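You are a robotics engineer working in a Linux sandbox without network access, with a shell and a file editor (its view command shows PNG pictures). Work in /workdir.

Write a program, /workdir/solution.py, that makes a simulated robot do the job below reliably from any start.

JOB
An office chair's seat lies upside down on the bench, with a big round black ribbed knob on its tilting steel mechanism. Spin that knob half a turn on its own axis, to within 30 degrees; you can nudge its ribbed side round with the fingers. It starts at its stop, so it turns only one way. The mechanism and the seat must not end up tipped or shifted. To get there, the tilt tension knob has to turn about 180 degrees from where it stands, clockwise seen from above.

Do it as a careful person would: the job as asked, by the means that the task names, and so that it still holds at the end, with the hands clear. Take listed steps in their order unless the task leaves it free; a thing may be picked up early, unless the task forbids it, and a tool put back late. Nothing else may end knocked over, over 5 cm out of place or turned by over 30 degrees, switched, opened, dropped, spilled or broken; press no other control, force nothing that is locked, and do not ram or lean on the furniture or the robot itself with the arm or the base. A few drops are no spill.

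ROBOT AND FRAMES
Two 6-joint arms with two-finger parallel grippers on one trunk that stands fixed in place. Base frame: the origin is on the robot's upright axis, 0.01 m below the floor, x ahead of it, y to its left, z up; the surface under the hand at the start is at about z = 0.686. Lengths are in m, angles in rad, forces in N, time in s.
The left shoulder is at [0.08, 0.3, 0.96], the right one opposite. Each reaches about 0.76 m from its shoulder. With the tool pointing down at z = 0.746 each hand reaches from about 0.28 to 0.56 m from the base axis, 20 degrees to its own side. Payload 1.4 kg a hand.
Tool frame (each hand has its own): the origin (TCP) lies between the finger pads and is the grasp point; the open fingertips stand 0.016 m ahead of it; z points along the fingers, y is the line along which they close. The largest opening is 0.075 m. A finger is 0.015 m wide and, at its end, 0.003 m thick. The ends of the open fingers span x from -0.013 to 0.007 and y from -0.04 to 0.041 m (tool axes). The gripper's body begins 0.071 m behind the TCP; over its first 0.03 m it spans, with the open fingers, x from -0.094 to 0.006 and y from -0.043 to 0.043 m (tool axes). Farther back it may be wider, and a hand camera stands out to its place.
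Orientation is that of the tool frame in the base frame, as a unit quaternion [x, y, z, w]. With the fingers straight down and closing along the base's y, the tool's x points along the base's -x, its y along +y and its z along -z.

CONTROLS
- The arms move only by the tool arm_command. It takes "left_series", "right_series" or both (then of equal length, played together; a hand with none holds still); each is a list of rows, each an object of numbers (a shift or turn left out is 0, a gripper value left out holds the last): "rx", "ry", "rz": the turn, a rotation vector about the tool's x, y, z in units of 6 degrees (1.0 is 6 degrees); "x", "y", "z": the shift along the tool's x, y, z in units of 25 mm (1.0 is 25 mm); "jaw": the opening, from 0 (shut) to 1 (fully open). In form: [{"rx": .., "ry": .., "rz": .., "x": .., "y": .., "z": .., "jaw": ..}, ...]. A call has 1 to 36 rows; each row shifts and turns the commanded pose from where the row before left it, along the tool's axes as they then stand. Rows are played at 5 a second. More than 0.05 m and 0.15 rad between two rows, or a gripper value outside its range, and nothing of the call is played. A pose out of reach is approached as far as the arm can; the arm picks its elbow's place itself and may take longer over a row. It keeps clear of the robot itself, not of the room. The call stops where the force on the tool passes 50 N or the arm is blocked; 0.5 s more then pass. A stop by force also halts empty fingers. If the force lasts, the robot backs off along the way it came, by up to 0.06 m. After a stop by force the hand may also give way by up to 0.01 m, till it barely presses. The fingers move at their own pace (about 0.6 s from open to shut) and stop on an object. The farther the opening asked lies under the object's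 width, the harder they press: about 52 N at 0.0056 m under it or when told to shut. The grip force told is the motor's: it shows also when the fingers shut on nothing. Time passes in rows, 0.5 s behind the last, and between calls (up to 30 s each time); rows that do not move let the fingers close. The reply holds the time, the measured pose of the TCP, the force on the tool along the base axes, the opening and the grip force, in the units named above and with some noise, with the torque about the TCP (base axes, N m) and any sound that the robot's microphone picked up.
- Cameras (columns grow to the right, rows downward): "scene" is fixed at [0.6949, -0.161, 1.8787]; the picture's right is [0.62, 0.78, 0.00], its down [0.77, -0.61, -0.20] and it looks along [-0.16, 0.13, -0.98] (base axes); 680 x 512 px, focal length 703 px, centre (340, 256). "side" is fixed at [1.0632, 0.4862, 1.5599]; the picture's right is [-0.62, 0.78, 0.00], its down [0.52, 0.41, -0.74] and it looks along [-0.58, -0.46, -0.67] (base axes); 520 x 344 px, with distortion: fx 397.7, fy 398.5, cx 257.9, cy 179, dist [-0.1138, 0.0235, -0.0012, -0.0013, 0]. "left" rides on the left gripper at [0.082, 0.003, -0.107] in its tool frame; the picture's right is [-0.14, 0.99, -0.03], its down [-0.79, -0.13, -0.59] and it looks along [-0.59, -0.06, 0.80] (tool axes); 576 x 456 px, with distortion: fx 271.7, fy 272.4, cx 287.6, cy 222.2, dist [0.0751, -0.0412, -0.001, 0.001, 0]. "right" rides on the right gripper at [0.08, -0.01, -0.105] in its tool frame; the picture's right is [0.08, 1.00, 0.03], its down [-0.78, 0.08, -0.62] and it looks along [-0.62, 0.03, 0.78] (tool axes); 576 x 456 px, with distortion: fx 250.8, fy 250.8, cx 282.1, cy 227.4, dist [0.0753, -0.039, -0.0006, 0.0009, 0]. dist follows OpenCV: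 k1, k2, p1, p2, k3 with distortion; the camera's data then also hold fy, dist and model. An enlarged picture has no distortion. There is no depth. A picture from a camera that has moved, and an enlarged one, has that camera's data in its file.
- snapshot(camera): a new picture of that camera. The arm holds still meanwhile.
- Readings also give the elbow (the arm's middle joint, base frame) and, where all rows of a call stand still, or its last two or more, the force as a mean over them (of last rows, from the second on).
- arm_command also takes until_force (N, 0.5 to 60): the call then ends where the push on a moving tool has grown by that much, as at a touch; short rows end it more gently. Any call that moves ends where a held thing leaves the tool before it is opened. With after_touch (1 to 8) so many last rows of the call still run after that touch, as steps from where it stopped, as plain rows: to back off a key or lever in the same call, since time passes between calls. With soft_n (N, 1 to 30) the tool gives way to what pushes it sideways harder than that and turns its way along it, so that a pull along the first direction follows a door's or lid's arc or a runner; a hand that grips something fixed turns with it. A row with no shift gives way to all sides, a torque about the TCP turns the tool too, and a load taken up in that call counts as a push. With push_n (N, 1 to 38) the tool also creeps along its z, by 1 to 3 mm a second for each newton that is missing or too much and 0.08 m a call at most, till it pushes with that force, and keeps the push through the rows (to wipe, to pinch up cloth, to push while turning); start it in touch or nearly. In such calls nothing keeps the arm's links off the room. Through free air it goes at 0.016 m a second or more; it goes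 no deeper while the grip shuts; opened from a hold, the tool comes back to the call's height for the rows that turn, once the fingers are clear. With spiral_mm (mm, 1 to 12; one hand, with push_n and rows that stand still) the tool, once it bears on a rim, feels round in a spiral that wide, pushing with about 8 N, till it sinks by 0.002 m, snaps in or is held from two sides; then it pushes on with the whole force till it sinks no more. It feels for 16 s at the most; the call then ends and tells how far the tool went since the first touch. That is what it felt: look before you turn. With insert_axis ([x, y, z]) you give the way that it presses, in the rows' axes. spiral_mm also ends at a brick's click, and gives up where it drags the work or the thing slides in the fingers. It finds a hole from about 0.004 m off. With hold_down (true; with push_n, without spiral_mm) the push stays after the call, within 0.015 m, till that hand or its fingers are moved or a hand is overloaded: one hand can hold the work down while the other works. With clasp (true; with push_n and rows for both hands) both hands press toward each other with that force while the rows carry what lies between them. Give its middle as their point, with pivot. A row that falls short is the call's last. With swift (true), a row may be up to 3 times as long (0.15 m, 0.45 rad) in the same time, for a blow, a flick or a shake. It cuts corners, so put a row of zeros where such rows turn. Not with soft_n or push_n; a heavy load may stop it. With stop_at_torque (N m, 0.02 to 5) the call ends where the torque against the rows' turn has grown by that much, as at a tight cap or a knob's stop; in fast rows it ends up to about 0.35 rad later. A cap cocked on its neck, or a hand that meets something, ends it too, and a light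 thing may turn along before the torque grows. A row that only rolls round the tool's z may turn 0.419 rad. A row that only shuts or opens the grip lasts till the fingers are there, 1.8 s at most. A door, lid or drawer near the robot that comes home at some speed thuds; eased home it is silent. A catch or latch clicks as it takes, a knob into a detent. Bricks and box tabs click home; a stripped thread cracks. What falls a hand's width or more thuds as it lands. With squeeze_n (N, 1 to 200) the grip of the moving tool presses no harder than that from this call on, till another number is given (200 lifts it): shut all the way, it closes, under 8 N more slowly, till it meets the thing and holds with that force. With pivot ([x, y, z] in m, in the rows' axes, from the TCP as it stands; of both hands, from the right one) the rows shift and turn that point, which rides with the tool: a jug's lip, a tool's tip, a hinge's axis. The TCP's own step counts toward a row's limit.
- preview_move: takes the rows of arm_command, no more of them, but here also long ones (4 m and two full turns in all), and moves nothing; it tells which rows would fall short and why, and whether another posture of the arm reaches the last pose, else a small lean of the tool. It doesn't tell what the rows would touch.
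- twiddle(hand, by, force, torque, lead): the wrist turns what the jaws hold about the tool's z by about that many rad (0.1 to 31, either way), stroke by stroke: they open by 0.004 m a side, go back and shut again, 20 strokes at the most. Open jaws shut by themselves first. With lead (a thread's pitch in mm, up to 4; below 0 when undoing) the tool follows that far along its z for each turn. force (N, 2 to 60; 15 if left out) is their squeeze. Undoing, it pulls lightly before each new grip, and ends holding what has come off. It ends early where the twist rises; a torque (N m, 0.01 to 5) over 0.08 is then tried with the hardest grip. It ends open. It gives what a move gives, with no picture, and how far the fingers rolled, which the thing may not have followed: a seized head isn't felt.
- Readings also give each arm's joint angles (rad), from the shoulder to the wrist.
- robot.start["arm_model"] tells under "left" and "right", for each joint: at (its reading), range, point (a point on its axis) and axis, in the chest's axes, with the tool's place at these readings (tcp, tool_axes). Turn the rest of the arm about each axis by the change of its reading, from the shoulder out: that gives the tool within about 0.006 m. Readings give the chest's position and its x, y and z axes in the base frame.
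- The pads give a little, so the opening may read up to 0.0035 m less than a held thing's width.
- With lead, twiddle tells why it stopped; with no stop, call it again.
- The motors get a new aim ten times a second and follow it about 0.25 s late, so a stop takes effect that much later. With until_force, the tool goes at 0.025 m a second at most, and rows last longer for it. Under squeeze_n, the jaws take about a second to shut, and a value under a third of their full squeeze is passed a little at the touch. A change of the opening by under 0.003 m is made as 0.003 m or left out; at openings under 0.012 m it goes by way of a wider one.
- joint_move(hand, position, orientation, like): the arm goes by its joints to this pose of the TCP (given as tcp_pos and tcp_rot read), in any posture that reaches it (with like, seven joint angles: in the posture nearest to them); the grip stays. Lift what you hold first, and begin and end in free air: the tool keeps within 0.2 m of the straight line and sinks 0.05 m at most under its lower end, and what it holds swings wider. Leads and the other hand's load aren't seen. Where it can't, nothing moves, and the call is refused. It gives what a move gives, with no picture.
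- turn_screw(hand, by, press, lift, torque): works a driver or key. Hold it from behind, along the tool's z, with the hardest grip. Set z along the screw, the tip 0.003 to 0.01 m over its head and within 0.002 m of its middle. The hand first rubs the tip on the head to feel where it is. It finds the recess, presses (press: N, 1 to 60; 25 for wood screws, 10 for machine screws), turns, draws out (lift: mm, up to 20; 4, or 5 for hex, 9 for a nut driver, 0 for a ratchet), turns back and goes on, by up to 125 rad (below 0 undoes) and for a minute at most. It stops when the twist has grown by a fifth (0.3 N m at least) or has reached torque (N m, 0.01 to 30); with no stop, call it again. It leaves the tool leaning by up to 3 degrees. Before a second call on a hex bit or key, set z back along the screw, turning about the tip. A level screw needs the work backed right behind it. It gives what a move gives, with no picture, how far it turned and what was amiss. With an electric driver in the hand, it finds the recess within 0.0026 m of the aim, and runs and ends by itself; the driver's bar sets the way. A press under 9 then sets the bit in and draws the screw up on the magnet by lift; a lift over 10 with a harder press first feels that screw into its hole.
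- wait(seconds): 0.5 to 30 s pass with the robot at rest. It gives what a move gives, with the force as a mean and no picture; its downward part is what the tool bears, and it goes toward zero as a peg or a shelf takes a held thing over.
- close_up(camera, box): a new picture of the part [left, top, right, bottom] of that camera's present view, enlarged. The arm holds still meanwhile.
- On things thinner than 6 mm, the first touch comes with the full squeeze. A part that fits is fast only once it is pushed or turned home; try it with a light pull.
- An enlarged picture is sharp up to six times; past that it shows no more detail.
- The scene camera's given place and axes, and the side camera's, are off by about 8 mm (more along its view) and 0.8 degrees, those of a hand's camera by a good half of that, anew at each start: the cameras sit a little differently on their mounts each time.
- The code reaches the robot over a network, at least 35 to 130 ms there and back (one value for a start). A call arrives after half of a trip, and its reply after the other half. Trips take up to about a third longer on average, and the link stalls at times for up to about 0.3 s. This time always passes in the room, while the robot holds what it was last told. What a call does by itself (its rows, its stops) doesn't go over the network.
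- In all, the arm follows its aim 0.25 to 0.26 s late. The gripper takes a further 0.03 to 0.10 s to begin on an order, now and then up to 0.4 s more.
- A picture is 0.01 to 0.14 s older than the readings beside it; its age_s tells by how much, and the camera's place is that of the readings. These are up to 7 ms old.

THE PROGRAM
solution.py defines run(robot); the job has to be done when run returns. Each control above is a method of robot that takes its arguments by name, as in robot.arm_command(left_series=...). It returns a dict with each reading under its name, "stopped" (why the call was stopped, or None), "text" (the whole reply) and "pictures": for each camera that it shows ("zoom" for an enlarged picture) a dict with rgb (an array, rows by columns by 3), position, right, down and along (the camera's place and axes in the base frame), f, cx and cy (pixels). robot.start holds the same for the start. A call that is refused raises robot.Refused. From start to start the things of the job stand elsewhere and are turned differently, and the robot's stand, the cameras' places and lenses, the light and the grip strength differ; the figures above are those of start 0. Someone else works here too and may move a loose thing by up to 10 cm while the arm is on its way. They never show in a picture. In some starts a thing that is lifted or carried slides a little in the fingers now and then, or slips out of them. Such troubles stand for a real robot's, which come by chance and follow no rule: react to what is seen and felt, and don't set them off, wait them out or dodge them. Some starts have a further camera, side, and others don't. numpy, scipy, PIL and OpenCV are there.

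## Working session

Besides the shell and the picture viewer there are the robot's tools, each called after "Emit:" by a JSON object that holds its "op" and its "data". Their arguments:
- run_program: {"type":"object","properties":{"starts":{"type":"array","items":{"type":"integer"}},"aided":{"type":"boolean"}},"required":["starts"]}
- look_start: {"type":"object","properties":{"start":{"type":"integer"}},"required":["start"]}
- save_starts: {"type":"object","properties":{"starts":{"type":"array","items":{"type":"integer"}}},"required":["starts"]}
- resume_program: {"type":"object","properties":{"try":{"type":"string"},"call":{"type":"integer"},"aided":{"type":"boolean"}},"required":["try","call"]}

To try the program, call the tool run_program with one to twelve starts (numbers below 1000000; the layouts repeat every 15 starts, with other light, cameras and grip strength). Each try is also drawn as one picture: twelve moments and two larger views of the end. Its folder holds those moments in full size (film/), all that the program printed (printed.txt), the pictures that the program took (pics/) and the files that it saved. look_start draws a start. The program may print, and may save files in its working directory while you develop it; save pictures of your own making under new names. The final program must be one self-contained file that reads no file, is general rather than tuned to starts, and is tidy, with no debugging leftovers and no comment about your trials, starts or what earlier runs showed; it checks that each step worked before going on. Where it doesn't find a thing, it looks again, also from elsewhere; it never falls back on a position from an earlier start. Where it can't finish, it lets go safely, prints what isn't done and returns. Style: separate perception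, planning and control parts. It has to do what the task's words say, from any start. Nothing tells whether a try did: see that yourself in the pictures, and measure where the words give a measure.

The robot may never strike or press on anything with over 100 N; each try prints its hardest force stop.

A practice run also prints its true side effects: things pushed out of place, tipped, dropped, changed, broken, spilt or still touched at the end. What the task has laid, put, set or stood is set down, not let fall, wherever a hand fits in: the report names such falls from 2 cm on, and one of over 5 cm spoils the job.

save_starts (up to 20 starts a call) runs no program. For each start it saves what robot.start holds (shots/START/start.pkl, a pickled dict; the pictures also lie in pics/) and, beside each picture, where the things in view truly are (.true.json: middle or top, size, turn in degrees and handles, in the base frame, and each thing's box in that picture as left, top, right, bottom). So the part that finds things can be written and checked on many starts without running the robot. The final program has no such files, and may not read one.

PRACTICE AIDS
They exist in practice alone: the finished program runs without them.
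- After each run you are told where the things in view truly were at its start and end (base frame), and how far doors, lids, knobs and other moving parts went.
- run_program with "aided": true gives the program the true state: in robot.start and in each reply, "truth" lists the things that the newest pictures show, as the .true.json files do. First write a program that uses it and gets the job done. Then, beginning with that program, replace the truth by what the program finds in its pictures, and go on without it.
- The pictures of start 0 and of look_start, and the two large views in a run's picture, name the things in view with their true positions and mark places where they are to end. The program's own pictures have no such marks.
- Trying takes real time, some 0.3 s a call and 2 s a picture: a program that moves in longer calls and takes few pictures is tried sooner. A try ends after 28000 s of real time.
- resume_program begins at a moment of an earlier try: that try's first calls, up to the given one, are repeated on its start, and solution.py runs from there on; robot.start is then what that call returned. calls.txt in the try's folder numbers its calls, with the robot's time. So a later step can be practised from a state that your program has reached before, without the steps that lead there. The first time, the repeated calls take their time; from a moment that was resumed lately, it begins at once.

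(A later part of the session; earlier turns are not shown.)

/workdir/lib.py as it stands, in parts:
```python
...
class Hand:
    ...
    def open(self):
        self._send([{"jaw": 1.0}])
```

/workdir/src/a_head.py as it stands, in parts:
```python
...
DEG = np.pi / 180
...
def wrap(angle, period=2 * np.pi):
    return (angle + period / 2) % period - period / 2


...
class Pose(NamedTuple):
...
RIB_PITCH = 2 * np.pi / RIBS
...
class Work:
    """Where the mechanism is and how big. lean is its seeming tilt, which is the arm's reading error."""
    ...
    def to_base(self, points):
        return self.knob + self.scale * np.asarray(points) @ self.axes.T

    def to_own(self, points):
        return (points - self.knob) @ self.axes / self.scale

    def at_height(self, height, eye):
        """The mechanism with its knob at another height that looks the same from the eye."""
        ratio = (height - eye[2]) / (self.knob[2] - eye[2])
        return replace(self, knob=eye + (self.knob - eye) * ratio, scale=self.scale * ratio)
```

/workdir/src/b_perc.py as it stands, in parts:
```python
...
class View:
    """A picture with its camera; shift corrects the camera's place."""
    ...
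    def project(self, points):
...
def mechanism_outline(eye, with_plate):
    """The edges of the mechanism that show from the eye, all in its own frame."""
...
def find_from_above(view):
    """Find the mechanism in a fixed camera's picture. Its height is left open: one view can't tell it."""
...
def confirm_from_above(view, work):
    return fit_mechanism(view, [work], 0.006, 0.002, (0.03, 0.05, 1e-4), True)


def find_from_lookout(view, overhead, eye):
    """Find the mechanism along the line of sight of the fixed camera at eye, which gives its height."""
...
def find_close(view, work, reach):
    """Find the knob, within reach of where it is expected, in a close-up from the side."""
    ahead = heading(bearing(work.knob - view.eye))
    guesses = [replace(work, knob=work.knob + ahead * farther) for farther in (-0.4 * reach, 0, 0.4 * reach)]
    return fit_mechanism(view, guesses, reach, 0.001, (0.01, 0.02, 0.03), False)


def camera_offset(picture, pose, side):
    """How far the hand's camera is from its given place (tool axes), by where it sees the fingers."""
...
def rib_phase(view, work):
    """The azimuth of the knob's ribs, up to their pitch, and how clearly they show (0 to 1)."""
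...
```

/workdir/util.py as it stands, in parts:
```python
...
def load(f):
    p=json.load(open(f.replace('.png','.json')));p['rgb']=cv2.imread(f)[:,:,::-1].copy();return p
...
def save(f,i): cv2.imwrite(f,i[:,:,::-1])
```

```bash
cd /workdir && cat src/c_plan.py src/d_ctrl.py e3.py util.py mont.py ed.py t6.py
```

```text
# ======================================================================================== planning

MAX_OPENING = 0.075
GRIP_BACK = 0.003        # the TCP stays this far short of the knob's axis
PITCHES = np.array([20, 24, 28, 32]) * DEG
STROKE = 17.5 * DEG       # less than the ribs' pitch, so that counting them is unambiguous
AZIMUTH_STEP = 2.5 * DEG


class ArmModel:
    """Kinematics and outline of one arm."""

    def __init__(self, start, side):
        model = start["arm_model"][side]
        chest, origin = np.array(start["chest axes"]), np.array(start["chest position"])
        self.side = side
        self.used = [i for i, (low, high) in enumerate(model["range"]) if high > low]
        self.rest = np.array(model["at"])[self.used]
        self.low, self.high = np.array(model["range"])[self.used].T
        self.points = np.array(model["point"])[self.used] @ chest + origin
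        self.axes = unit(np.array(model["axis"])[self.used] @ chest)
        self.tool = Pose(np.array(model["tcp"]) @ chest + origin,
                         turn(rotvec((np.array(model["tool_axes"]) @ chest).T)))
        picture = start["pictures"][side]
        camera = np.array(picture["position"]) - 0.0125 * np.array(picture["along"])
        self.hand_balls = self._hand_balls((camera - self.tool.pos) @ self.tool.rot)

    @staticmethod
    def _hand_balls(camera):
        """Balls (x, y, z, radius; tool frame) that outline the open hand and its camera."""
        balls = [(*camera, 0.015)] + [(-0.044, 0, z, 0.035) for z in (-0.11, -0.15, -0.185)]
        for z, back, y in [(0.016, -0.003, 0.041), (-0.012, -0.029, 0.049), (-0.04, -0.055, 0.058),
                           (-0.055, -0.094, 0.063), (-0.071, -0.094, 0.063), (-0.087, -0.094, 0.043)]:
            balls += [(x, sign * y, z, 0) for x in np.linspace(0.006, back, 6) for sign in (-1, 1)]
        return np.array(balls)

    def forward(self, joints):
        """The tool's pose, and a point and the direction of each joint's axis."""
        rot, shift, points, axes = np.eye(3), np.zeros(3), [], []
        for point, axis, angle in zip(self.points, self.axes, joints - self.rest):
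            points.append(rot @ point + shift)
            axes.append(rot @ axis)
            rot = rot @ turn(axis * angle)
            shift = points[-1] - rot @ point
        return Pose(rot @ self.tool.pos + shift, rot @ self.tool.rot), np.array(points), np.array(axes)

    def inverse(self, goal):
        """Joint angles for this pose in the arm's usual posture, or None."""
        joints = self.rest
        for _ in range(30):
            pose, points, axes = self.forward(joints)
            error = pose.to(goal) * [1, 1, 1, 0.2, 0.2, 0.2]
            if np.linalg.norm(error) < 2e-4:
                return joints
            jacobian = np.vstack([np.cross(axes, pose.pos - points).T, 0.2 * axes.T])
            step = jacobian.T @ np.linalg.solve(jacobian @ jacobian.T + 1e-4 * np.eye(6), error)
            joints = np.clip(joints + step * min(1, 0.3 / np.abs(step).max()), self.low, self.high)
        return None

    def balls(self, joints):
        """Centres and radii of balls that outline the arm and the hand."""
        pose, (_, shoulder, elbow, wrist, neck, _), _ = self.forward(joints)
        links = np.vstack([(shoulder + elbow) / 2, np.linspace(elbow, wrist, 7), neck])
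        return (np.vstack([pose.pos + self.hand_balls[:, :3] @ pose.rot.T, links]),
                np.r_[self.hand_balls[:, 3], np.full(len(links), 0.06)])

    def slack(self, joints):
        """About how far the tool can go before the arm is stretched out or a joint is at its end."""
        _, (_, shoulder, elbow, wrist, *_), _ = self.forward(joints)
        length = np.linalg.norm
        reach = length(elbow - shoulder) + length(wrist - elbow) - length(wrist - shoulder)
        return min(1.5 * reach, 0.1 * np.minimum(joints - self.low, self.high - joints).min())


def clearance(arm, joints, work):
    """The arm's least distance from the gas lift, the lever and the seat."""
    centres, radii = arm.balls(joints)
    own = work.to_own(centres)
    off_axis = np.hypot(own[:, 0] - LIFT_OFFSET, own[:, 1])

    def from_cylinder(radius, foot, top):
        beyond = np.maximum(foot - own[:, 2], own[:, 2] - top)
        return np.hypot(np.maximum(off_axis - radius, 0), np.maximum(beyond, 0))

    gaps = [from_cylinder(COLUMN_RADIUS, PLATE_LEVEL, TUBE_FOOT),
            from_cylinder(TUBE_RADIUS, TUBE_FOOT, TUBE_TOP),
            np.linalg.norm(own[:, None] - LEVER, axis=2).min(axis=1) - 0.012,
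            own[:, 2] - PLATE_LEVEL - 0.003]
    return float((np.min(gaps, axis=0) * work.scale - radii).min())


def facing(work, azimuth, pitch, back=GRIP_BACK, lift=0.0):
    """The pose that points at the knob's axis from this azimuth, pitched down, with the jaws level."""
    lean, out = turn(work.lean), heading(azimuth)
    along = -out * np.cos(pitch) - UP * np.sin(pitch)
    across = np.cross(out, UP)
    return Pose(work.knob + lean @ (back * out + lift * UP),
                lean @ np.column_stack([np.cross(across, along), across, along]))


def room_at(arm, pose, works):
    """The smaller of the pose's clearance and the arm's slack there; below 0 if it is out of reach."""
    joints = arm.inverse(pose)
    if joints is None:
        return -1.0
    return min(arm.slack(joints), *(clearance(arm, joints, work) for work in works))


def azimuths_for(arm, work, step):
    return bearing(arm.points[0] - work.knob) + np.arange(-80 * DEG, 80 * DEG, step)


class Swing(NamedTuple):
    """The hand grips at azimuth and swings clockwise from there; room is what it has to spare."""
    room: float
    azimuth: float
    pitch: float


def plan_swing(arm, work):
    """The swing with the most room between the gas lift and the end of the arm's reach."""
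    azimuths = azimuths_for(arm, work, AZIMUTH_STEP)
    span = round(STROKE / AZIMUTH_STEP)
    swings = []
    for pitch in PITCHES:
        room = [room_at(arm, facing(work, azimuth, pitch), [work]) for azimuth in azimuths]
        swings += [Swing(min(room[i - span:i + 1]), azimuths[i], pitch) for i in range(span, len(room))]
    return max(swings, key=lambda swing: swing.room - 0.002 * abs(swing.azimuth - azimuths.mean()))


def plan_lookouts(arm, work, sizes, azimuth):
    """Poses that show the mechanism to the hand's camera and are clear of it at all of these sizes."""
    poses = []
    for back, lift, pitch in [(0.16, 0.14, 45 * DEG), (0.20, 0.17, 40 * DEG), (0.13, 0.18, 55 * DEG)]:
        nearest_first = sorted(azimuths_for(arm, work, 5 * DEG), key=lambda a: abs(wrap(a - azimuth)))
        options = (facing(work, a, pitch, back, lift) for a in nearest_first)
        poses += [pose for pose in options if room_at(arm, pose, sizes) > 0.03][:1]
    return poses


def plan_path(arm, joints, goal, works, other_arm):
    """Poses that lead to the goal clear of the work and of the other arm's balls."""
    end = arm.inverse(goal)
    if end is None:
        raise Failed("the %s arm can't reach the pose it needs" % arm.side)

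    def room(at):
        centres, radii = arm.balls(at)
        apart = np.linalg.norm(centres[:, None] - other_arm[0], axis=2) - radii[:, None] - other_arm[1]
        return min(apart.min(), *(clearance(arm, at, work) for work in works))

    def withdrawn(pose, back, lift):
        inward = heading(bearing(arm.points[0] - pose.pos))
        return arm.inverse(Pose(pose.pos + back * inward + lift * UP, pose.rot))

    here = arm.forward(joints)[0]
    needed = min(0.04, 0.8 * room(joints), 0.8 * room(end))
    for back, lift in [(0, 0), (0, 0.06), (0.06, 0.06), (0.12, 0.03), (0.12, 0.12)]:
        stops = [joints, withdrawn(here, back, lift), withdrawn(goal, back, lift), end]
        if any(stop is None for stop in stops):
            continue
        way = np.vstack([np.linspace(a, b, 2 + int(np.abs(b - a).max() / 0.07))[1:]
                         for a, b in zip(stops, stops[1:])])
        if min(map(room, way)) >= needed:
            return [arm.forward(at)[0] for at in way]
    raise Failed("there is no clear way for the %s arm" % arm.side)


# ========================================================================================= control

class Hand:
    """Moves one hand to poses in the base frame, making up for the soft joints' lag."""

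    def __init__(self, robot, side):
        self.robot, self.side = robot, side
        self.model = ArmModel(robot.start, side)
        self.reading = robot.start
        self.aim = self.pose          # the commanded pose, which the rows go on from
        self.lead = np.zeros(6)       # how far the command has to lie beyond the wanted pose

    def read(self, name):
        return np.array(self.reading["%s_%s" % (self.side, name)], float)

    @property
    def pose(self):
        return Pose(self.read("tcp_pos"), Rotation.from_quat(self.read("tcp_rot")).as_matrix())

    @property
    def joints(self):
        return self.read("joint angles")[self.model.used]

    def _send(self, rows, **options):
        self.reading = self.robot.arm_command(**{self.side + "_series": rows}, **options)
        if self.reading["stopped"]:
            self.aim, self.lead = self.pose, np.zeros(6)
            raise Failed("the %s hand was stopped: %s" % (self.side, self.reading["stopped"]))

    def follow(self, poses, shift=0.008, twist=0.04):
        """Go through the poses, by at most this shift and twist a row."""
        rows = []
        for pose in poses:
            step = self.aim.to(pose.moved(self.lead))
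            count = 1 + int(max(np.linalg.norm(step[:3]) / shift, np.linalg.norm(step[3:]) / twist))
            for _ in range(count):
                own = np.r_[step[:3] @ self.aim.rot / 0.025, step[3:] @ self.aim.rot / (6 * DEG)] / count
                rows.append(dict(zip(("x", "y", "z", "rx", "ry", "rz"), own.tolist())))
                self.aim = self.aim.moved(step / count)
        for first in range(0, len(rows), 36):
            self._send(rows[first:first + 36])

    def travel(self, path):
        self.follow(path, shift=0.03, twist=0.12)
        if np.linalg.norm(self.pose.pos - path[-1].pos) > 0.04:
            raise Failed("the %s hand didn't get where it was sent" % self.side)

    def settle(self, goal, within=0.002):
        """Go to a nearby pose and work off what the hand falls short of it."""
        self.follow([goal])
        for _ in range(3):
            error = self.pose.to(goal)
            if np.linalg.norm(error[:3]) < within:
                break
            most = np.repeat([0.02, 0.05], 3)
            self.lead = np.clip(self.lead + error, -most, most)
            self.follow([goal])

    def shut(self, force):
        self._send([{"jaw": 0.0}], squeeze_n=force)
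        return float(self.read("opening"))

    def open(self):
        self._send([{"jaw": 1.0}])

import pickle,time
np.set_printoptions(precision=4,suppress=True,linewidth=200)
def zoom(robot,cam,p,X,w):
    R=np.array([p['right'],p['down'],p['along']]);c=R@(np.array(X)-p['position'])
    u=np.array([p['cx']+p['f']*c[0]/c[2],p['cy']+p['f']*c[1]/c[2]]);h=w*p['f']/c[2];H,W=p['rgb'].shape[:2]
    return robot.close_up(camera=cam,box=[int(max(0,u[0]-h)),int(max(0,u[1]-h)),int(min(W,u[0]+h)),int(min(H,u[1]+h))])['pictures']['zoom']
def run(robot):
    t={x['name']:x for x in robot.start['truth']}
    k=np.array(t['tilt tension knob']['pivot']);g=np.array(t['gas lift']['centre'])
    work=Work(k,bearing(g-k),t['gas lift']['size'][2]/.174);sc=robot.start['pictures']['scene'];eye=sc['position']
    out=dict(work=(work.knob,work.yaw,work.scale),scene=sc,zoom=zoom(robot,'scene',sc,work.to_base([.06,0,0.03]),.17),views=[])
    hands={s:Hand(robot,s) for s in ('left','right')}
    t0=time.time()
    sw,side=max((plan_swing(h.model,work),s) for s,h in hands.items());h=hands[side];o=hands['left' if side=='right' else 'right']
    print(side,sw.room,sw.azimuth/DEG%360,sw.pitch/DEG,time.time()-t0)
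    sizes=[work.at_height(s,eye) for s in (.76,.86,.96)]
    lo=plan_lookouts(h.model,sizes[1],sizes,sw.azimuth)
    print(len(lo),time.time()-t0)
    def look(w):
        p=robot.snapshot(camera=side)['pictures'][side]
        out['views'].append((tuple(h.pose),p,zoom(robot,side,p,k,w) if w else None));print(h.pose.to(h.aim),h.joints)
    h.travel(plan_path(h.model,h.joints,lo[0],sizes,o.model.balls(o.joints)));look(0)
    h.travel(plan_path(h.model,h.joints,facing(work,sw.azimuth,sw.pitch,.10,.04),[work],o.model.balls(o.joints)));look(.075)
    h.settle(facing(work,sw.azimuth,sw.pitch,.055,.01));look(.06)
    pickle.dump(out,open('data.pkl','wb'))
import numpy as np, cv2, json
def load(f):
    p=json.load(open(f.replace('.png','.json')));p['rgb']=cv2.imread(f)[:,:,::-1].copy();return p
def pr(p,X):
    R=np.array([p['right'],p['down'],p['along']]);c=(np.atleast_2d(X)-p['position'])@R.T
    K=np.array([[p['f'],0,p['cx']],[0,p.get('fy',p['f']),p['cy']],[0,0,1.]])
    return cv2.projectPoints(c,np.zeros(3),np.zeros(3),K,np.array(p.get('dist',np.zeros(5)),float))[0][:,0]
def gam(i,g=.6): return (255*(i/255.)**g).astype(np.uint8)
def level_view(p,X,half=.06,n=720):
    # image on the upright plane through X that faces the camera
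    X=np.array(X);d=X-p['position'];d[2]=0;d/=np.linalg.norm(d);r=np.cross(d,[0,0,1])
    a=np.linspace(-half,half,n);U,V=np.meshgrid(a,-a)
    P=X+U[...,None]*r+V[...,None]*np.array([0,0,1]);uv=pr(p,P.reshape(-1,3)).reshape(n,n,2).astype(np.float32)
    return cv2.remap(p['rgb'],uv[...,0],uv[...,1],cv2.INTER_CUBIC)
def top_view(p,X,half=.06,n=720):
    a=np.linspace(-half,half,n);U,V=np.meshgrid(a,-a)
    P=np.array(X)+np.dstack([U,V,0*U]);uv=pr(p,P.reshape(-1,3)).reshape(n,n,2).astype(np.float32)
    return cv2.remap(p['rgb'],uv[...,0],uv[...,1],cv2.INTER_CUBIC)
def grid(i,step=60):
    i=i.copy()
    for a in range(0,i.shape[0],step):
        for b in range(0,i.shape[1],step): cv2.circle(i,(b,a),1,(255,0,0),-1)
    cv2.circle(i,(i.shape[1]//2,i.shape[0]//2),3,(0,255,0),-1)
    return i
def save(f,i): cv2.imwrite(f,i[:,:,::-1])
import sys
from PIL import Image
def mont(files,out,cols=3,scale=1):
    ims=[Image.open(f).convert('RGB') for f in files]
    ims=[i.resize((int(i.width*scale),int(i.height*scale)),Image.LANCZOS) for i in ims]
    w=max(i.width for i in ims);h=max(i.height for i in ims)
    W=Image.new('RGB',(w*cols,h*((len(ims)+cols-1)//cols)))
    for k,i in enumerate(ims): W.paste(i,(w*(k%cols),h*(k//cols)))
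    W.save(out)
if __name__=='__main__':
    mont(sys.argv[4:],sys.argv[1],int(sys.argv[2]),float(sys.argv[3]))
def sub(f,a,b):
    s=open(f).read();assert s.count(a)==1,(f,a,s.count(a));open(f,'w').write(s.replace(a,b))
from lib import *
import pickle,json,glob,os,time,sys
np.set_printoptions(precision=1,suppress=True)
def truth(n):
    t={}
    for f in glob.glob(f'shots/{n}/pics/*.true.json'): t.update({x['name']:x for x in json.load(open(f))['things']})
    k=np.array(t['tilt tension knob']['centre']);g=np.array(t['gas lift']['centre'])
    return Work(k,bearing(g-k),t['gas lift']['size'][2]/.174)
def one(n):
    st=pickle.load(open(f'shots/{n}/start.pkl','rb'));T=truth(n);v=View(st['pictures']['scene']);t0=time.time()
    f=find_from_above(v);w=f.work.at_height(T.knob[2],v.eye)
    return n,f.score,*((w.knob-T.knob)[:2]*1e3),wrap(w.yaw-T.yaw)/DEG,w.scale/T.scale,time.time()-t0
if __name__=='__main__':
    from multiprocessing import Pool
    cv2.setNumThreads(1)
    ss=sorted(int(os.path.basename(d)) for d in glob.glob('shots/*'))
    R=np.array(Pool(2).map(one,ss))
    for r in R:
        if r[1]<np.sort(R[:,1])[4] or np.hypot(r[2],r[3])>30 or abs(r[4])>3 or abs(r[5]-1)>.04: print('%d score %.2f dxy %.0f %.0f yaw %.1f s %.3f t %.1f'%tuple(r))
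    np.set_printoptions(precision=3);print(R.mean(0),R.std(0))
```

```bash
cd /workdir && cat src/a_head.py src/b_perc.py src/c_plan.py src/d_ctrl.py > lib.py && cat > viz.py <<'EOF'
from lib import *
def overlay(view, outline, scale=1.0, col=(0,255,0)):
    img=(255*np.clip(view.image,0,1)**1.2).astype(np.uint8)
    img=cv2.resize(img,None,fx=scale,fy=scale,interpolation=cv2.INTER_CUBIC).copy()
    e=view.project(outline)
    for m in e.mean(axis=1):
        p=(m+.5)*scale-.5
        if np.abs(p).max()<5000: cv2.circle(img,(int(round(p[0]*16)),int(round(p[1]*16))),16,col,-1,cv2.LINE_AA,4)
    return img
def mech(view,work,plate,scale=1.0):
    return overlay(view,work.to_base(mechanism_outline(work.to_own(view.eye),plate)),scale)
def tile(ims,cols,f):
    h=max(i.shape[0] for i in ims);w=max(i.shape[1] for i in ims)
    W=np.zeros((h*((len(ims)+cols-1)//cols),w*cols,3),np.uint8)
    for k,i in enumerate(ims): W[h*(k//cols):h*(k//cols)+i.shape[0],w*(k%cols):w*(k%cols)+i.shape[1]]=i
    cv2.imwrite(f,W[:,:,::-1])
EOF
cat > t7.py <<'EOF'
from viz import *
import pickle,glob,time
np.set_printoptions(precision=1,suppress=True,linewidth=200)
A=[];B=[];C=[]
for f in sorted(glob.glob('runs/009*/data.pkl')):
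    d=pickle.load(open(f,'rb'));T=Work(d['work'][0]-[0,0,.004],*d['work'][1:])
    v=View(d['scene']);t0=time.time();fit=find_from_above(v)
    z=View(d['zoom']);t1=time.time();c=confirm_from_above(z,fit.work);t2=time.time()
    def rep(n,fit,w=None):
        w=w or fit.work
        print(' ',n,'%.2f'%fit.score,(w.knob-T.knob)*1e3,'yaw %.1f s %.3f'%(wrap(w.yaw-T.yaw)/DEG,w.scale/T.scale),np.array(w.lean)/DEG)
    print(f,d['zoom']['rgb'].shape)
    rep('scene',fit,fit.work.at_height(T.knob[2],v.eye));rep('zoom ',c,c.work.at_height(T.knob[2],v.eye))
    pose,snapm,_=d['views'][0];lv=View(snapm);t0=time.time();l=find_from_lookout(lv,c.work,v.eye);rep('look %.1fs'%(time.time()-t0),l)
    A.append(mech(lv,l.work,True))
    w=l.work
    side='left' if 'start7' in f else 'right'
    for i,reach in ((1,.02),(2,.012)):
        pose,snapm,zm=d['views'][i];pose=Pose(*pose)
        sc,off=camera_offset(snapm,pose,side)
        cv=View(zm,pose.rot@off);t0=time.time();k=find_close(cv,w,reach);w=k.work;rep('close %.1fs'%(time.time()-t0),k)
        ph,cl=rib_phase(cv,w)
        print('     cam off %.2f'%sc,off*1e3,'phase-yaw %.1f clarity %.2f'%(wrap(ph-w.yaw,RIB_PITCH)/DEG,cl))
        (B if i==1 else C).append(mech(cv,w,False,600/cv.size[0]))
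tile(A,3,'a.png');tile(B,3,'b.png');tile(C,3,'c.png')
EOF
python3 t7.py
```

```text
runs/009_start1/data.pkl (512, 680, 3)
  scene 0.49 [12.2  3.8 -0. ] yaw -0.8 s 1.025 [-0. -0.  0.]
  zoom  0.48 [11.5  5.1 -0. ] yaw -0.9 s 1.023 [-0. -0.  0.]
  look 0.7s 0.44 [18.2  6.6 14.2] yaw 0.7 s 1.046 [ 1.1 -5.8  0. ]
  close 0.1s 0.56 [10.5  2.4 14. ] yaw -1.0 s 1.046 [ 1.3 -6.3  0. ]
     cam off 0.69 [-3.5  2.8  5. ] phase-yaw 2.0 clarity 0.71
  close 0.1s 0.60 [ 4.2  4.5 13.8] yaw -0.6 s 1.046 [ 0.8 -6.2  0. ]
     cam off 0.73 [-3.6  2.7  5.1] phase-yaw 2.1 clarity 0.66
runs/009_start2/data.pkl (512, 680, 3)
  scene 0.49 [-6.6 -5.6  0. ] yaw 0.4 s 0.998 [-0.  0.  0.]
  zoom  0.39 [-6.4 -6.3  0. ] yaw -0.6 s 1.000 [-0.  0.  0.]
  look 0.6s 0.41 [-12.8  -4.7   7.1] yaw -1.8 s 0.956 [-2.6  4.5  0. ]
  close 0.1s 0.51 [ -9.4 -18.6   5.4] yaw -2.1 s 0.956 [-0.7  3.6  0. ]
     cam off 0.66 [-0.6 -3.7 -2.6] phase-yaw 1.8 clarity 0.67
  close 0.1s 0.59 [ -7.5 -15.1   2.1] yaw -1.9 s 0.956 [2.8 2.7 0. ]
     cam off 0.70 [-0.  -4.2 -3.3] phase-yaw 1.3 clarity 0.71
runs/009_start3/data.pkl (512, 680, 3)
  scene 0.52 [ 7.6 -8.6  0. ] yaw 0.5 s 1.015 [-0. -0.  0.]
  zoom  0.41 [ 7.8 -9.   0. ] yaw 0.2 s 1.012 [-0. -0.  0.]
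  look 0.7s 0.40 [ -0.2  -5.8 -11.1] yaw 0.8 s 0.987 [-5.5 -3.3  0. ]
  close 0.1s 0.60 [  6.7 -14.8  -7.7] yaw -1.4 s 0.987 [-4.4 -3.7  0. ]
     cam off 0.68 [-2.  -1.5 -3.4] phase-yaw 2.7 clarity 0.63
  close 0.1s 0.59 [ 1.5  1.9 -7.7] yaw -1.5 s 0.987 [-4.4 -3.5  0. ]
     cam off 0.72 [-1.8 -1.5 -3.6] phase-yaw 2.6 clarity 0.62
runs/009_start5/data.pkl (512, 680, 3)
  scene 0.54 [ 3.3 -4.8  0. ] yaw -0.7 s 1.000 [-0.  0.  0.]
  zoom  0.49 [ 3.8 -4.7  0. ] yaw -0.6 s 1.002 [-0.  0.  0.]
  look 0.7s 0.43 [ 1.7  2.3 -2.5] yaw -1.7 s 1.019 [-1.3 -0.3  0. ]
  close 0.1s 0.59 [ 0.   2.4 -0.7] yaw -2.1 s 1.019 [-0.8 -0.3  0. ]
     cam off 0.72 [ 0.8 -3.6 -0.5] phase-yaw 3.2 clarity 0.65
  close 0.1s 0.60 [-1.8  4.9  1.2] yaw -1.7 s 1.019 [-1.6 -0.4  0. ]
     cam off 0.72 [ 0.5 -3.4 -0.6] phase-yaw 1.2 clarity 0.60
runs/009_start54/data.pkl (512, 680, 3)
  scene 0.46 [-9.5  4.6 -0. ] yaw 0.1 s 1.002 [0. 0. 0.]
  zoom  0.44 [-11.5   3.4   0. ] yaw -0.5 s 1.005 [-0.  0.  0.]
  look 0.6s 0.37 [-4.3 -0.  -5.7] yaw 1.5 s 0.990 [-4.6  3.1  0. ]
  close 0.1s 0.56 [ 1.7 -7.4 -7.8] yaw -0.1 s 0.990 [-3.2  1.7  0. ]
     cam off 0.69 [5.7 1.1 0.2] phase-yaw 0.6 clarity 0.66
  close 0.1s 0.58 [ 2.6 -3.9 -8.7] yaw -0.5 s 0.990 [-2.6  1.6  0. ]
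     cam off 0.73 [5.9 0.8 0.5] phase-yaw 0.7 clarity 0.71
runs/009_start7/data.pkl (512, 680, 3)
  scene 0.47 [25.8 -6.7  0. ] yaw -1.0 s 0.997 [-0. -0.  0.]
  zoom  0.44 [26.2 -6.9  0. ] yaw -0.8 s 1.024 [-0. -0.  0.]
  look 0.6s 0.45 [14.  -7.7 -6. ] yaw -1.1 s 1.043 [1.2 1.7 0. ]
  close 0.1s 0.59 [ 6.3 -4.4 -1.7] yaw 0.3 s 1.043 [-0.1  0.1  0. ]
     cam off 0.71 [ 4.3 -1.7 -5.9] phase-yaw -0.5 clarity 0.51
  close 0.1s 0.60 [ 6.  -5.6 -1.1] yaw 0.5 s 1.043 [0.3 0.1 0. ]
     cam off 0.72 [ 4.6 -1.9 -6. ] phase-yaw 0.1 clarity 0.51
```

View /workdir/a.png

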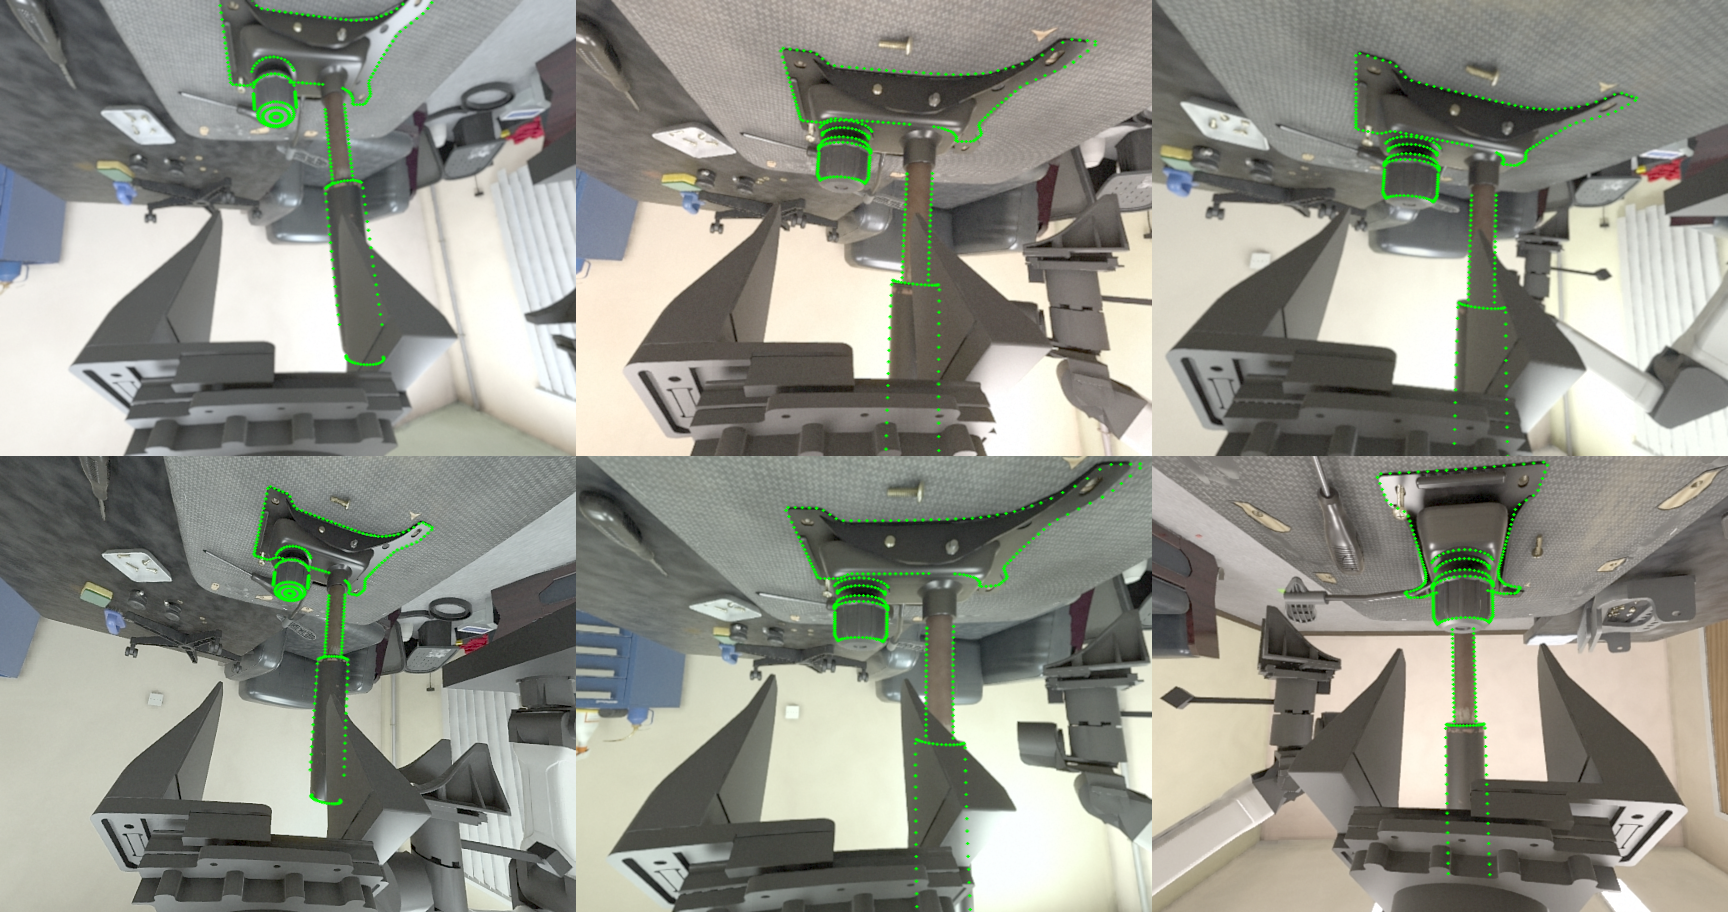

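View /workdir/c.png

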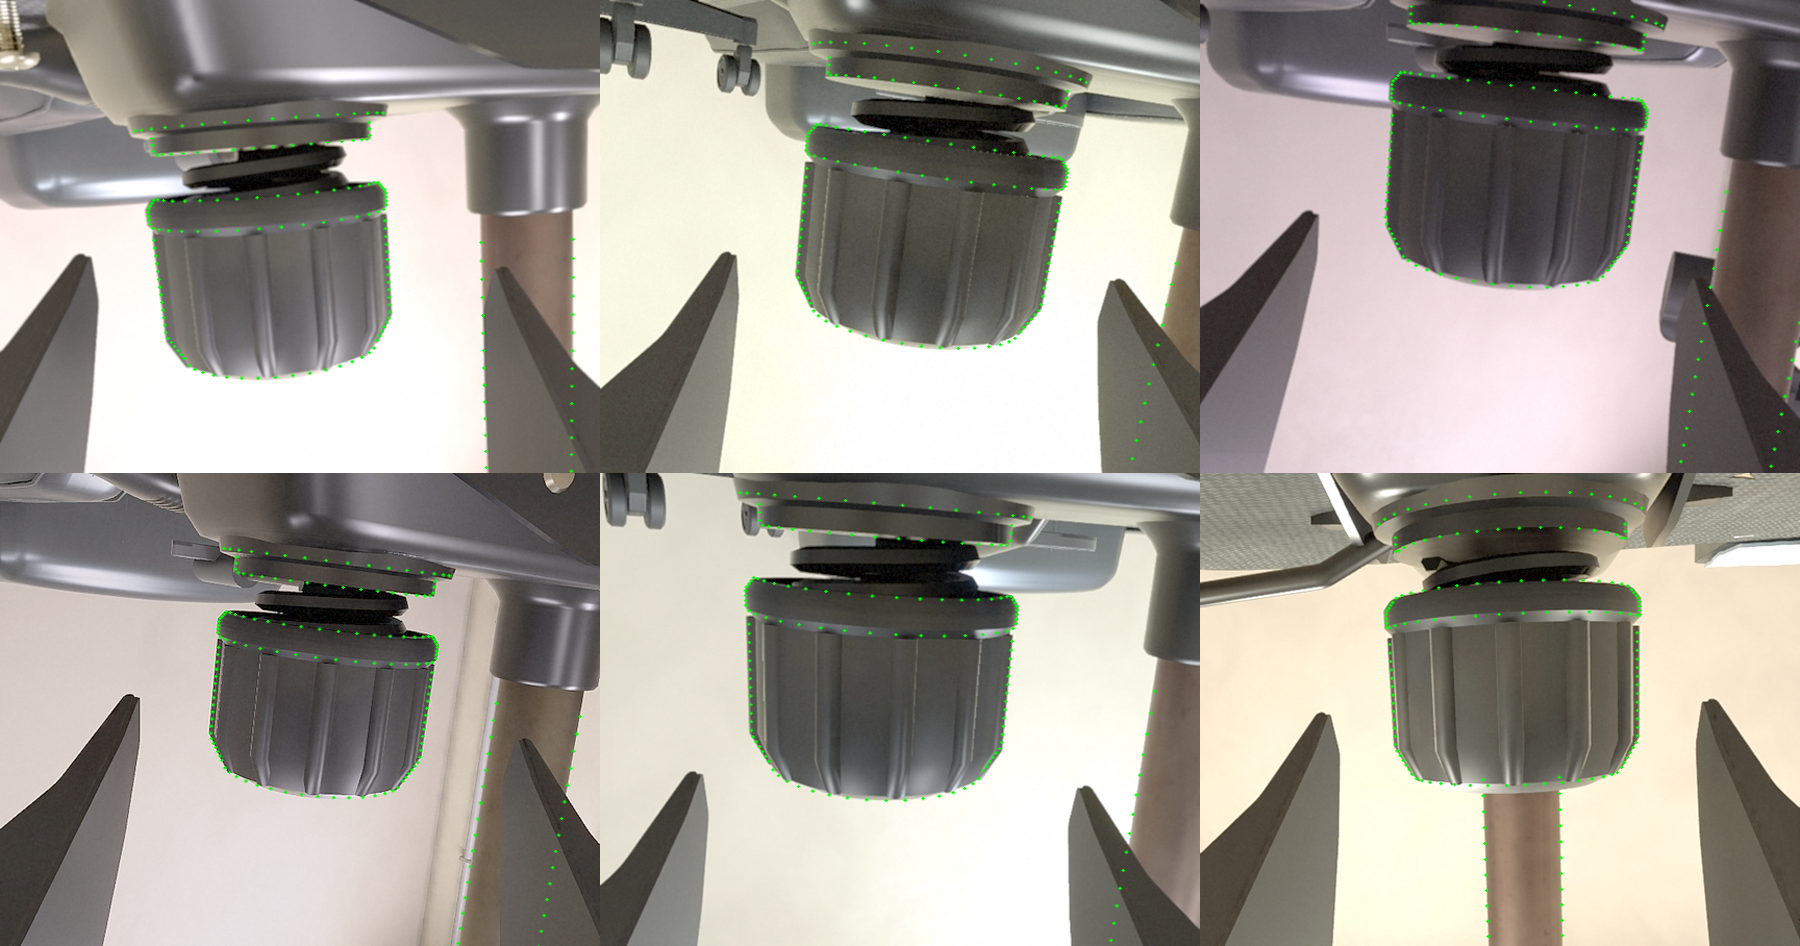

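View /workdir/b.png

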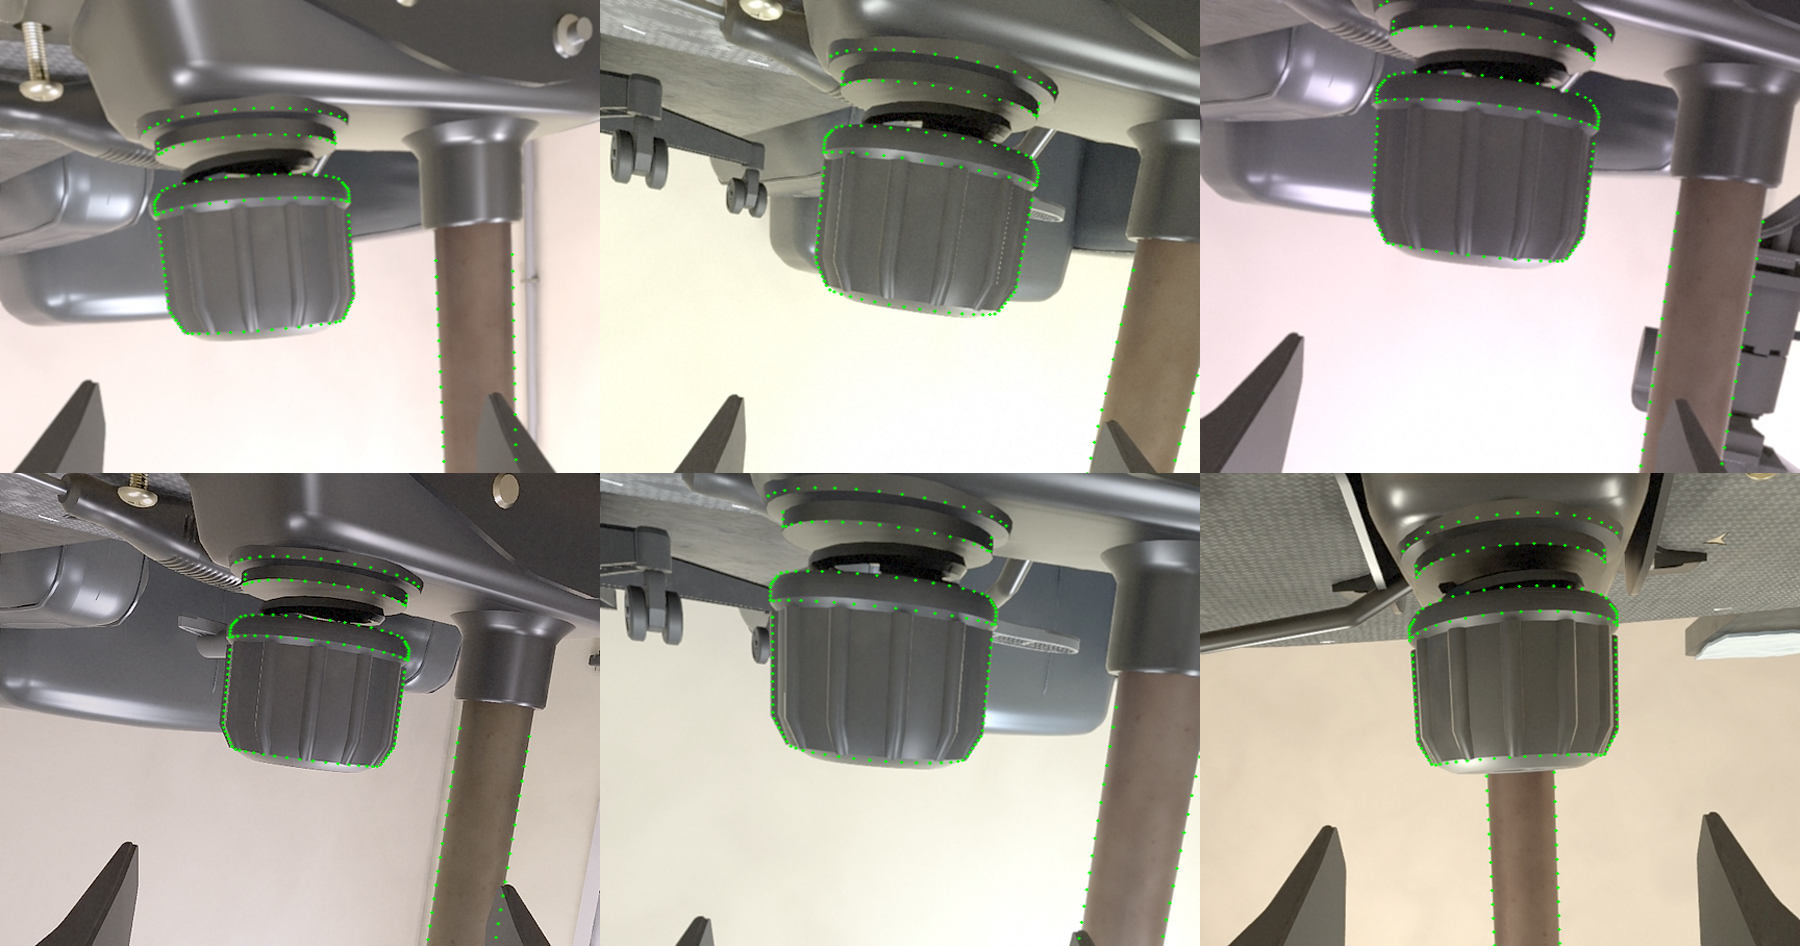

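```bash
cd /workdir && cat > t8.py <<'EOF'
from viz import *
import pickle,glob,time,os
np.set_printoptions(precision=2,suppress=True,linewidth=200)
def one(n):
    st=pickle.load(open(f'shots/{n}/start.pkl','rb'));r=[]
    for side in ('left','right'):
        pose=Pose(np.array(st[side+'_tcp_pos']),Rotation.from_quat(st[side+'_tcp_rot']).as_matrix())
        t0=time.time();sc,off=camera_offset(st['pictures'][side],pose,side)
        r.append([n,sc,*off*1e3,time.time()-t0])
    return r
if __name__=='__main__':
    from multiprocessing import Pool
    cv2.setNumThreads(1)
    ss=sorted(int(os.path.basename(d)) for d in glob.glob('shots/*'))
    R=np.array(Pool(2).map(one,ss));np.save('off.npy',R)
    for k in (0,1):
        print(np.median(R[:,k],0),R[:,k].mean(0),R[:,k].std(0))
        print(R[np.argsort(R[:,k,1])[:5],k]);print(R[np.argsort(-np.abs(R[:,k,2:5]).max(1))[:5],k])
EOF
python3 t8.py; cat runs/009_start3/printed.txt
```

```text
[39.5   0.41 -1.13 -0.76 -0.19  0.13] [41.69  0.4  -0.9  -0.38 -0.04  0.13] [28.23  0.04  4.03  2.52  4.48  0.01]
[[21.    0.31 -4.51 -1.26 -1.4   0.12]
 [65.    0.32 -0.85 -3.28  0.24  0.12]
 [31.    0.32  2.37  2.66  0.89  0.13]
 [ 6.    0.33  4.52 -1.01 -4.37  0.13]
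 [35.    0.35  9.95  0.11 -6.98  0.13]]
[[ 51.     0.41  -0.09  -3.58 -12.4    0.14]
 [ 14.     0.41  -8.62  -0.16  10.67   0.13]
 [ 35.     0.35   9.95   0.11  -6.98   0.13]
 [ 47.     0.37  -9.64  -3.53   7.21   0.13]
 [  0.     0.44  -3.58   4.64   8.76   0.14]]
[39.5   0.43 -0.73  0.49  0.5   0.13] [41.69  0.44 -1.06  0.88  0.29  0.13] [28.23  0.05  4.11  2.78  4.63  0.01]
[[41.    0.36  1.26  2.28 -2.12  0.13]
 [43.    0.36 -1.35  0.56 -1.49  0.14]
 [26.    0.36  3.39 -3.48  3.24  0.13]
 [35.    0.37  1.78  0.16  8.62  0.12]
 [ 4.    0.37 -0.18  8.7   1.49  0.13]]
[[ 82.     0.48 -13.05  -1.19   8.52   0.13]
 [ 16.     0.41  -0.13   5.74 -12.64   0.13]
 [ 20.     0.38   6.82   1.75 -10.88   0.13]
 [ 32.     0.44 -10.3    2.67   4.42   0.13]
 [142.     0.51   9.69   1.67  -6.45   0.14]]
right 0.024871641729971115 259.13383091752075 24.0 1.198157548904419
2 1.4386215209960938
[ 0.0019  0.0017 -0.0011  0.0011 -0.0017  0.0042] [-0.044  0.663  0.946  1.166  0.862 -1.037]
[-0.0004  0.002  -0.0033  0.0083 -0.0003  0.0063] [-0.073  1.04   0.539  1.297  0.443 -1.279]
[ 0.0002  0.002   0.0091 -0.0064 -0.0157  0.0048] [ 0.014  0.969  0.831  0.909  0.464 -1.1  ]
```

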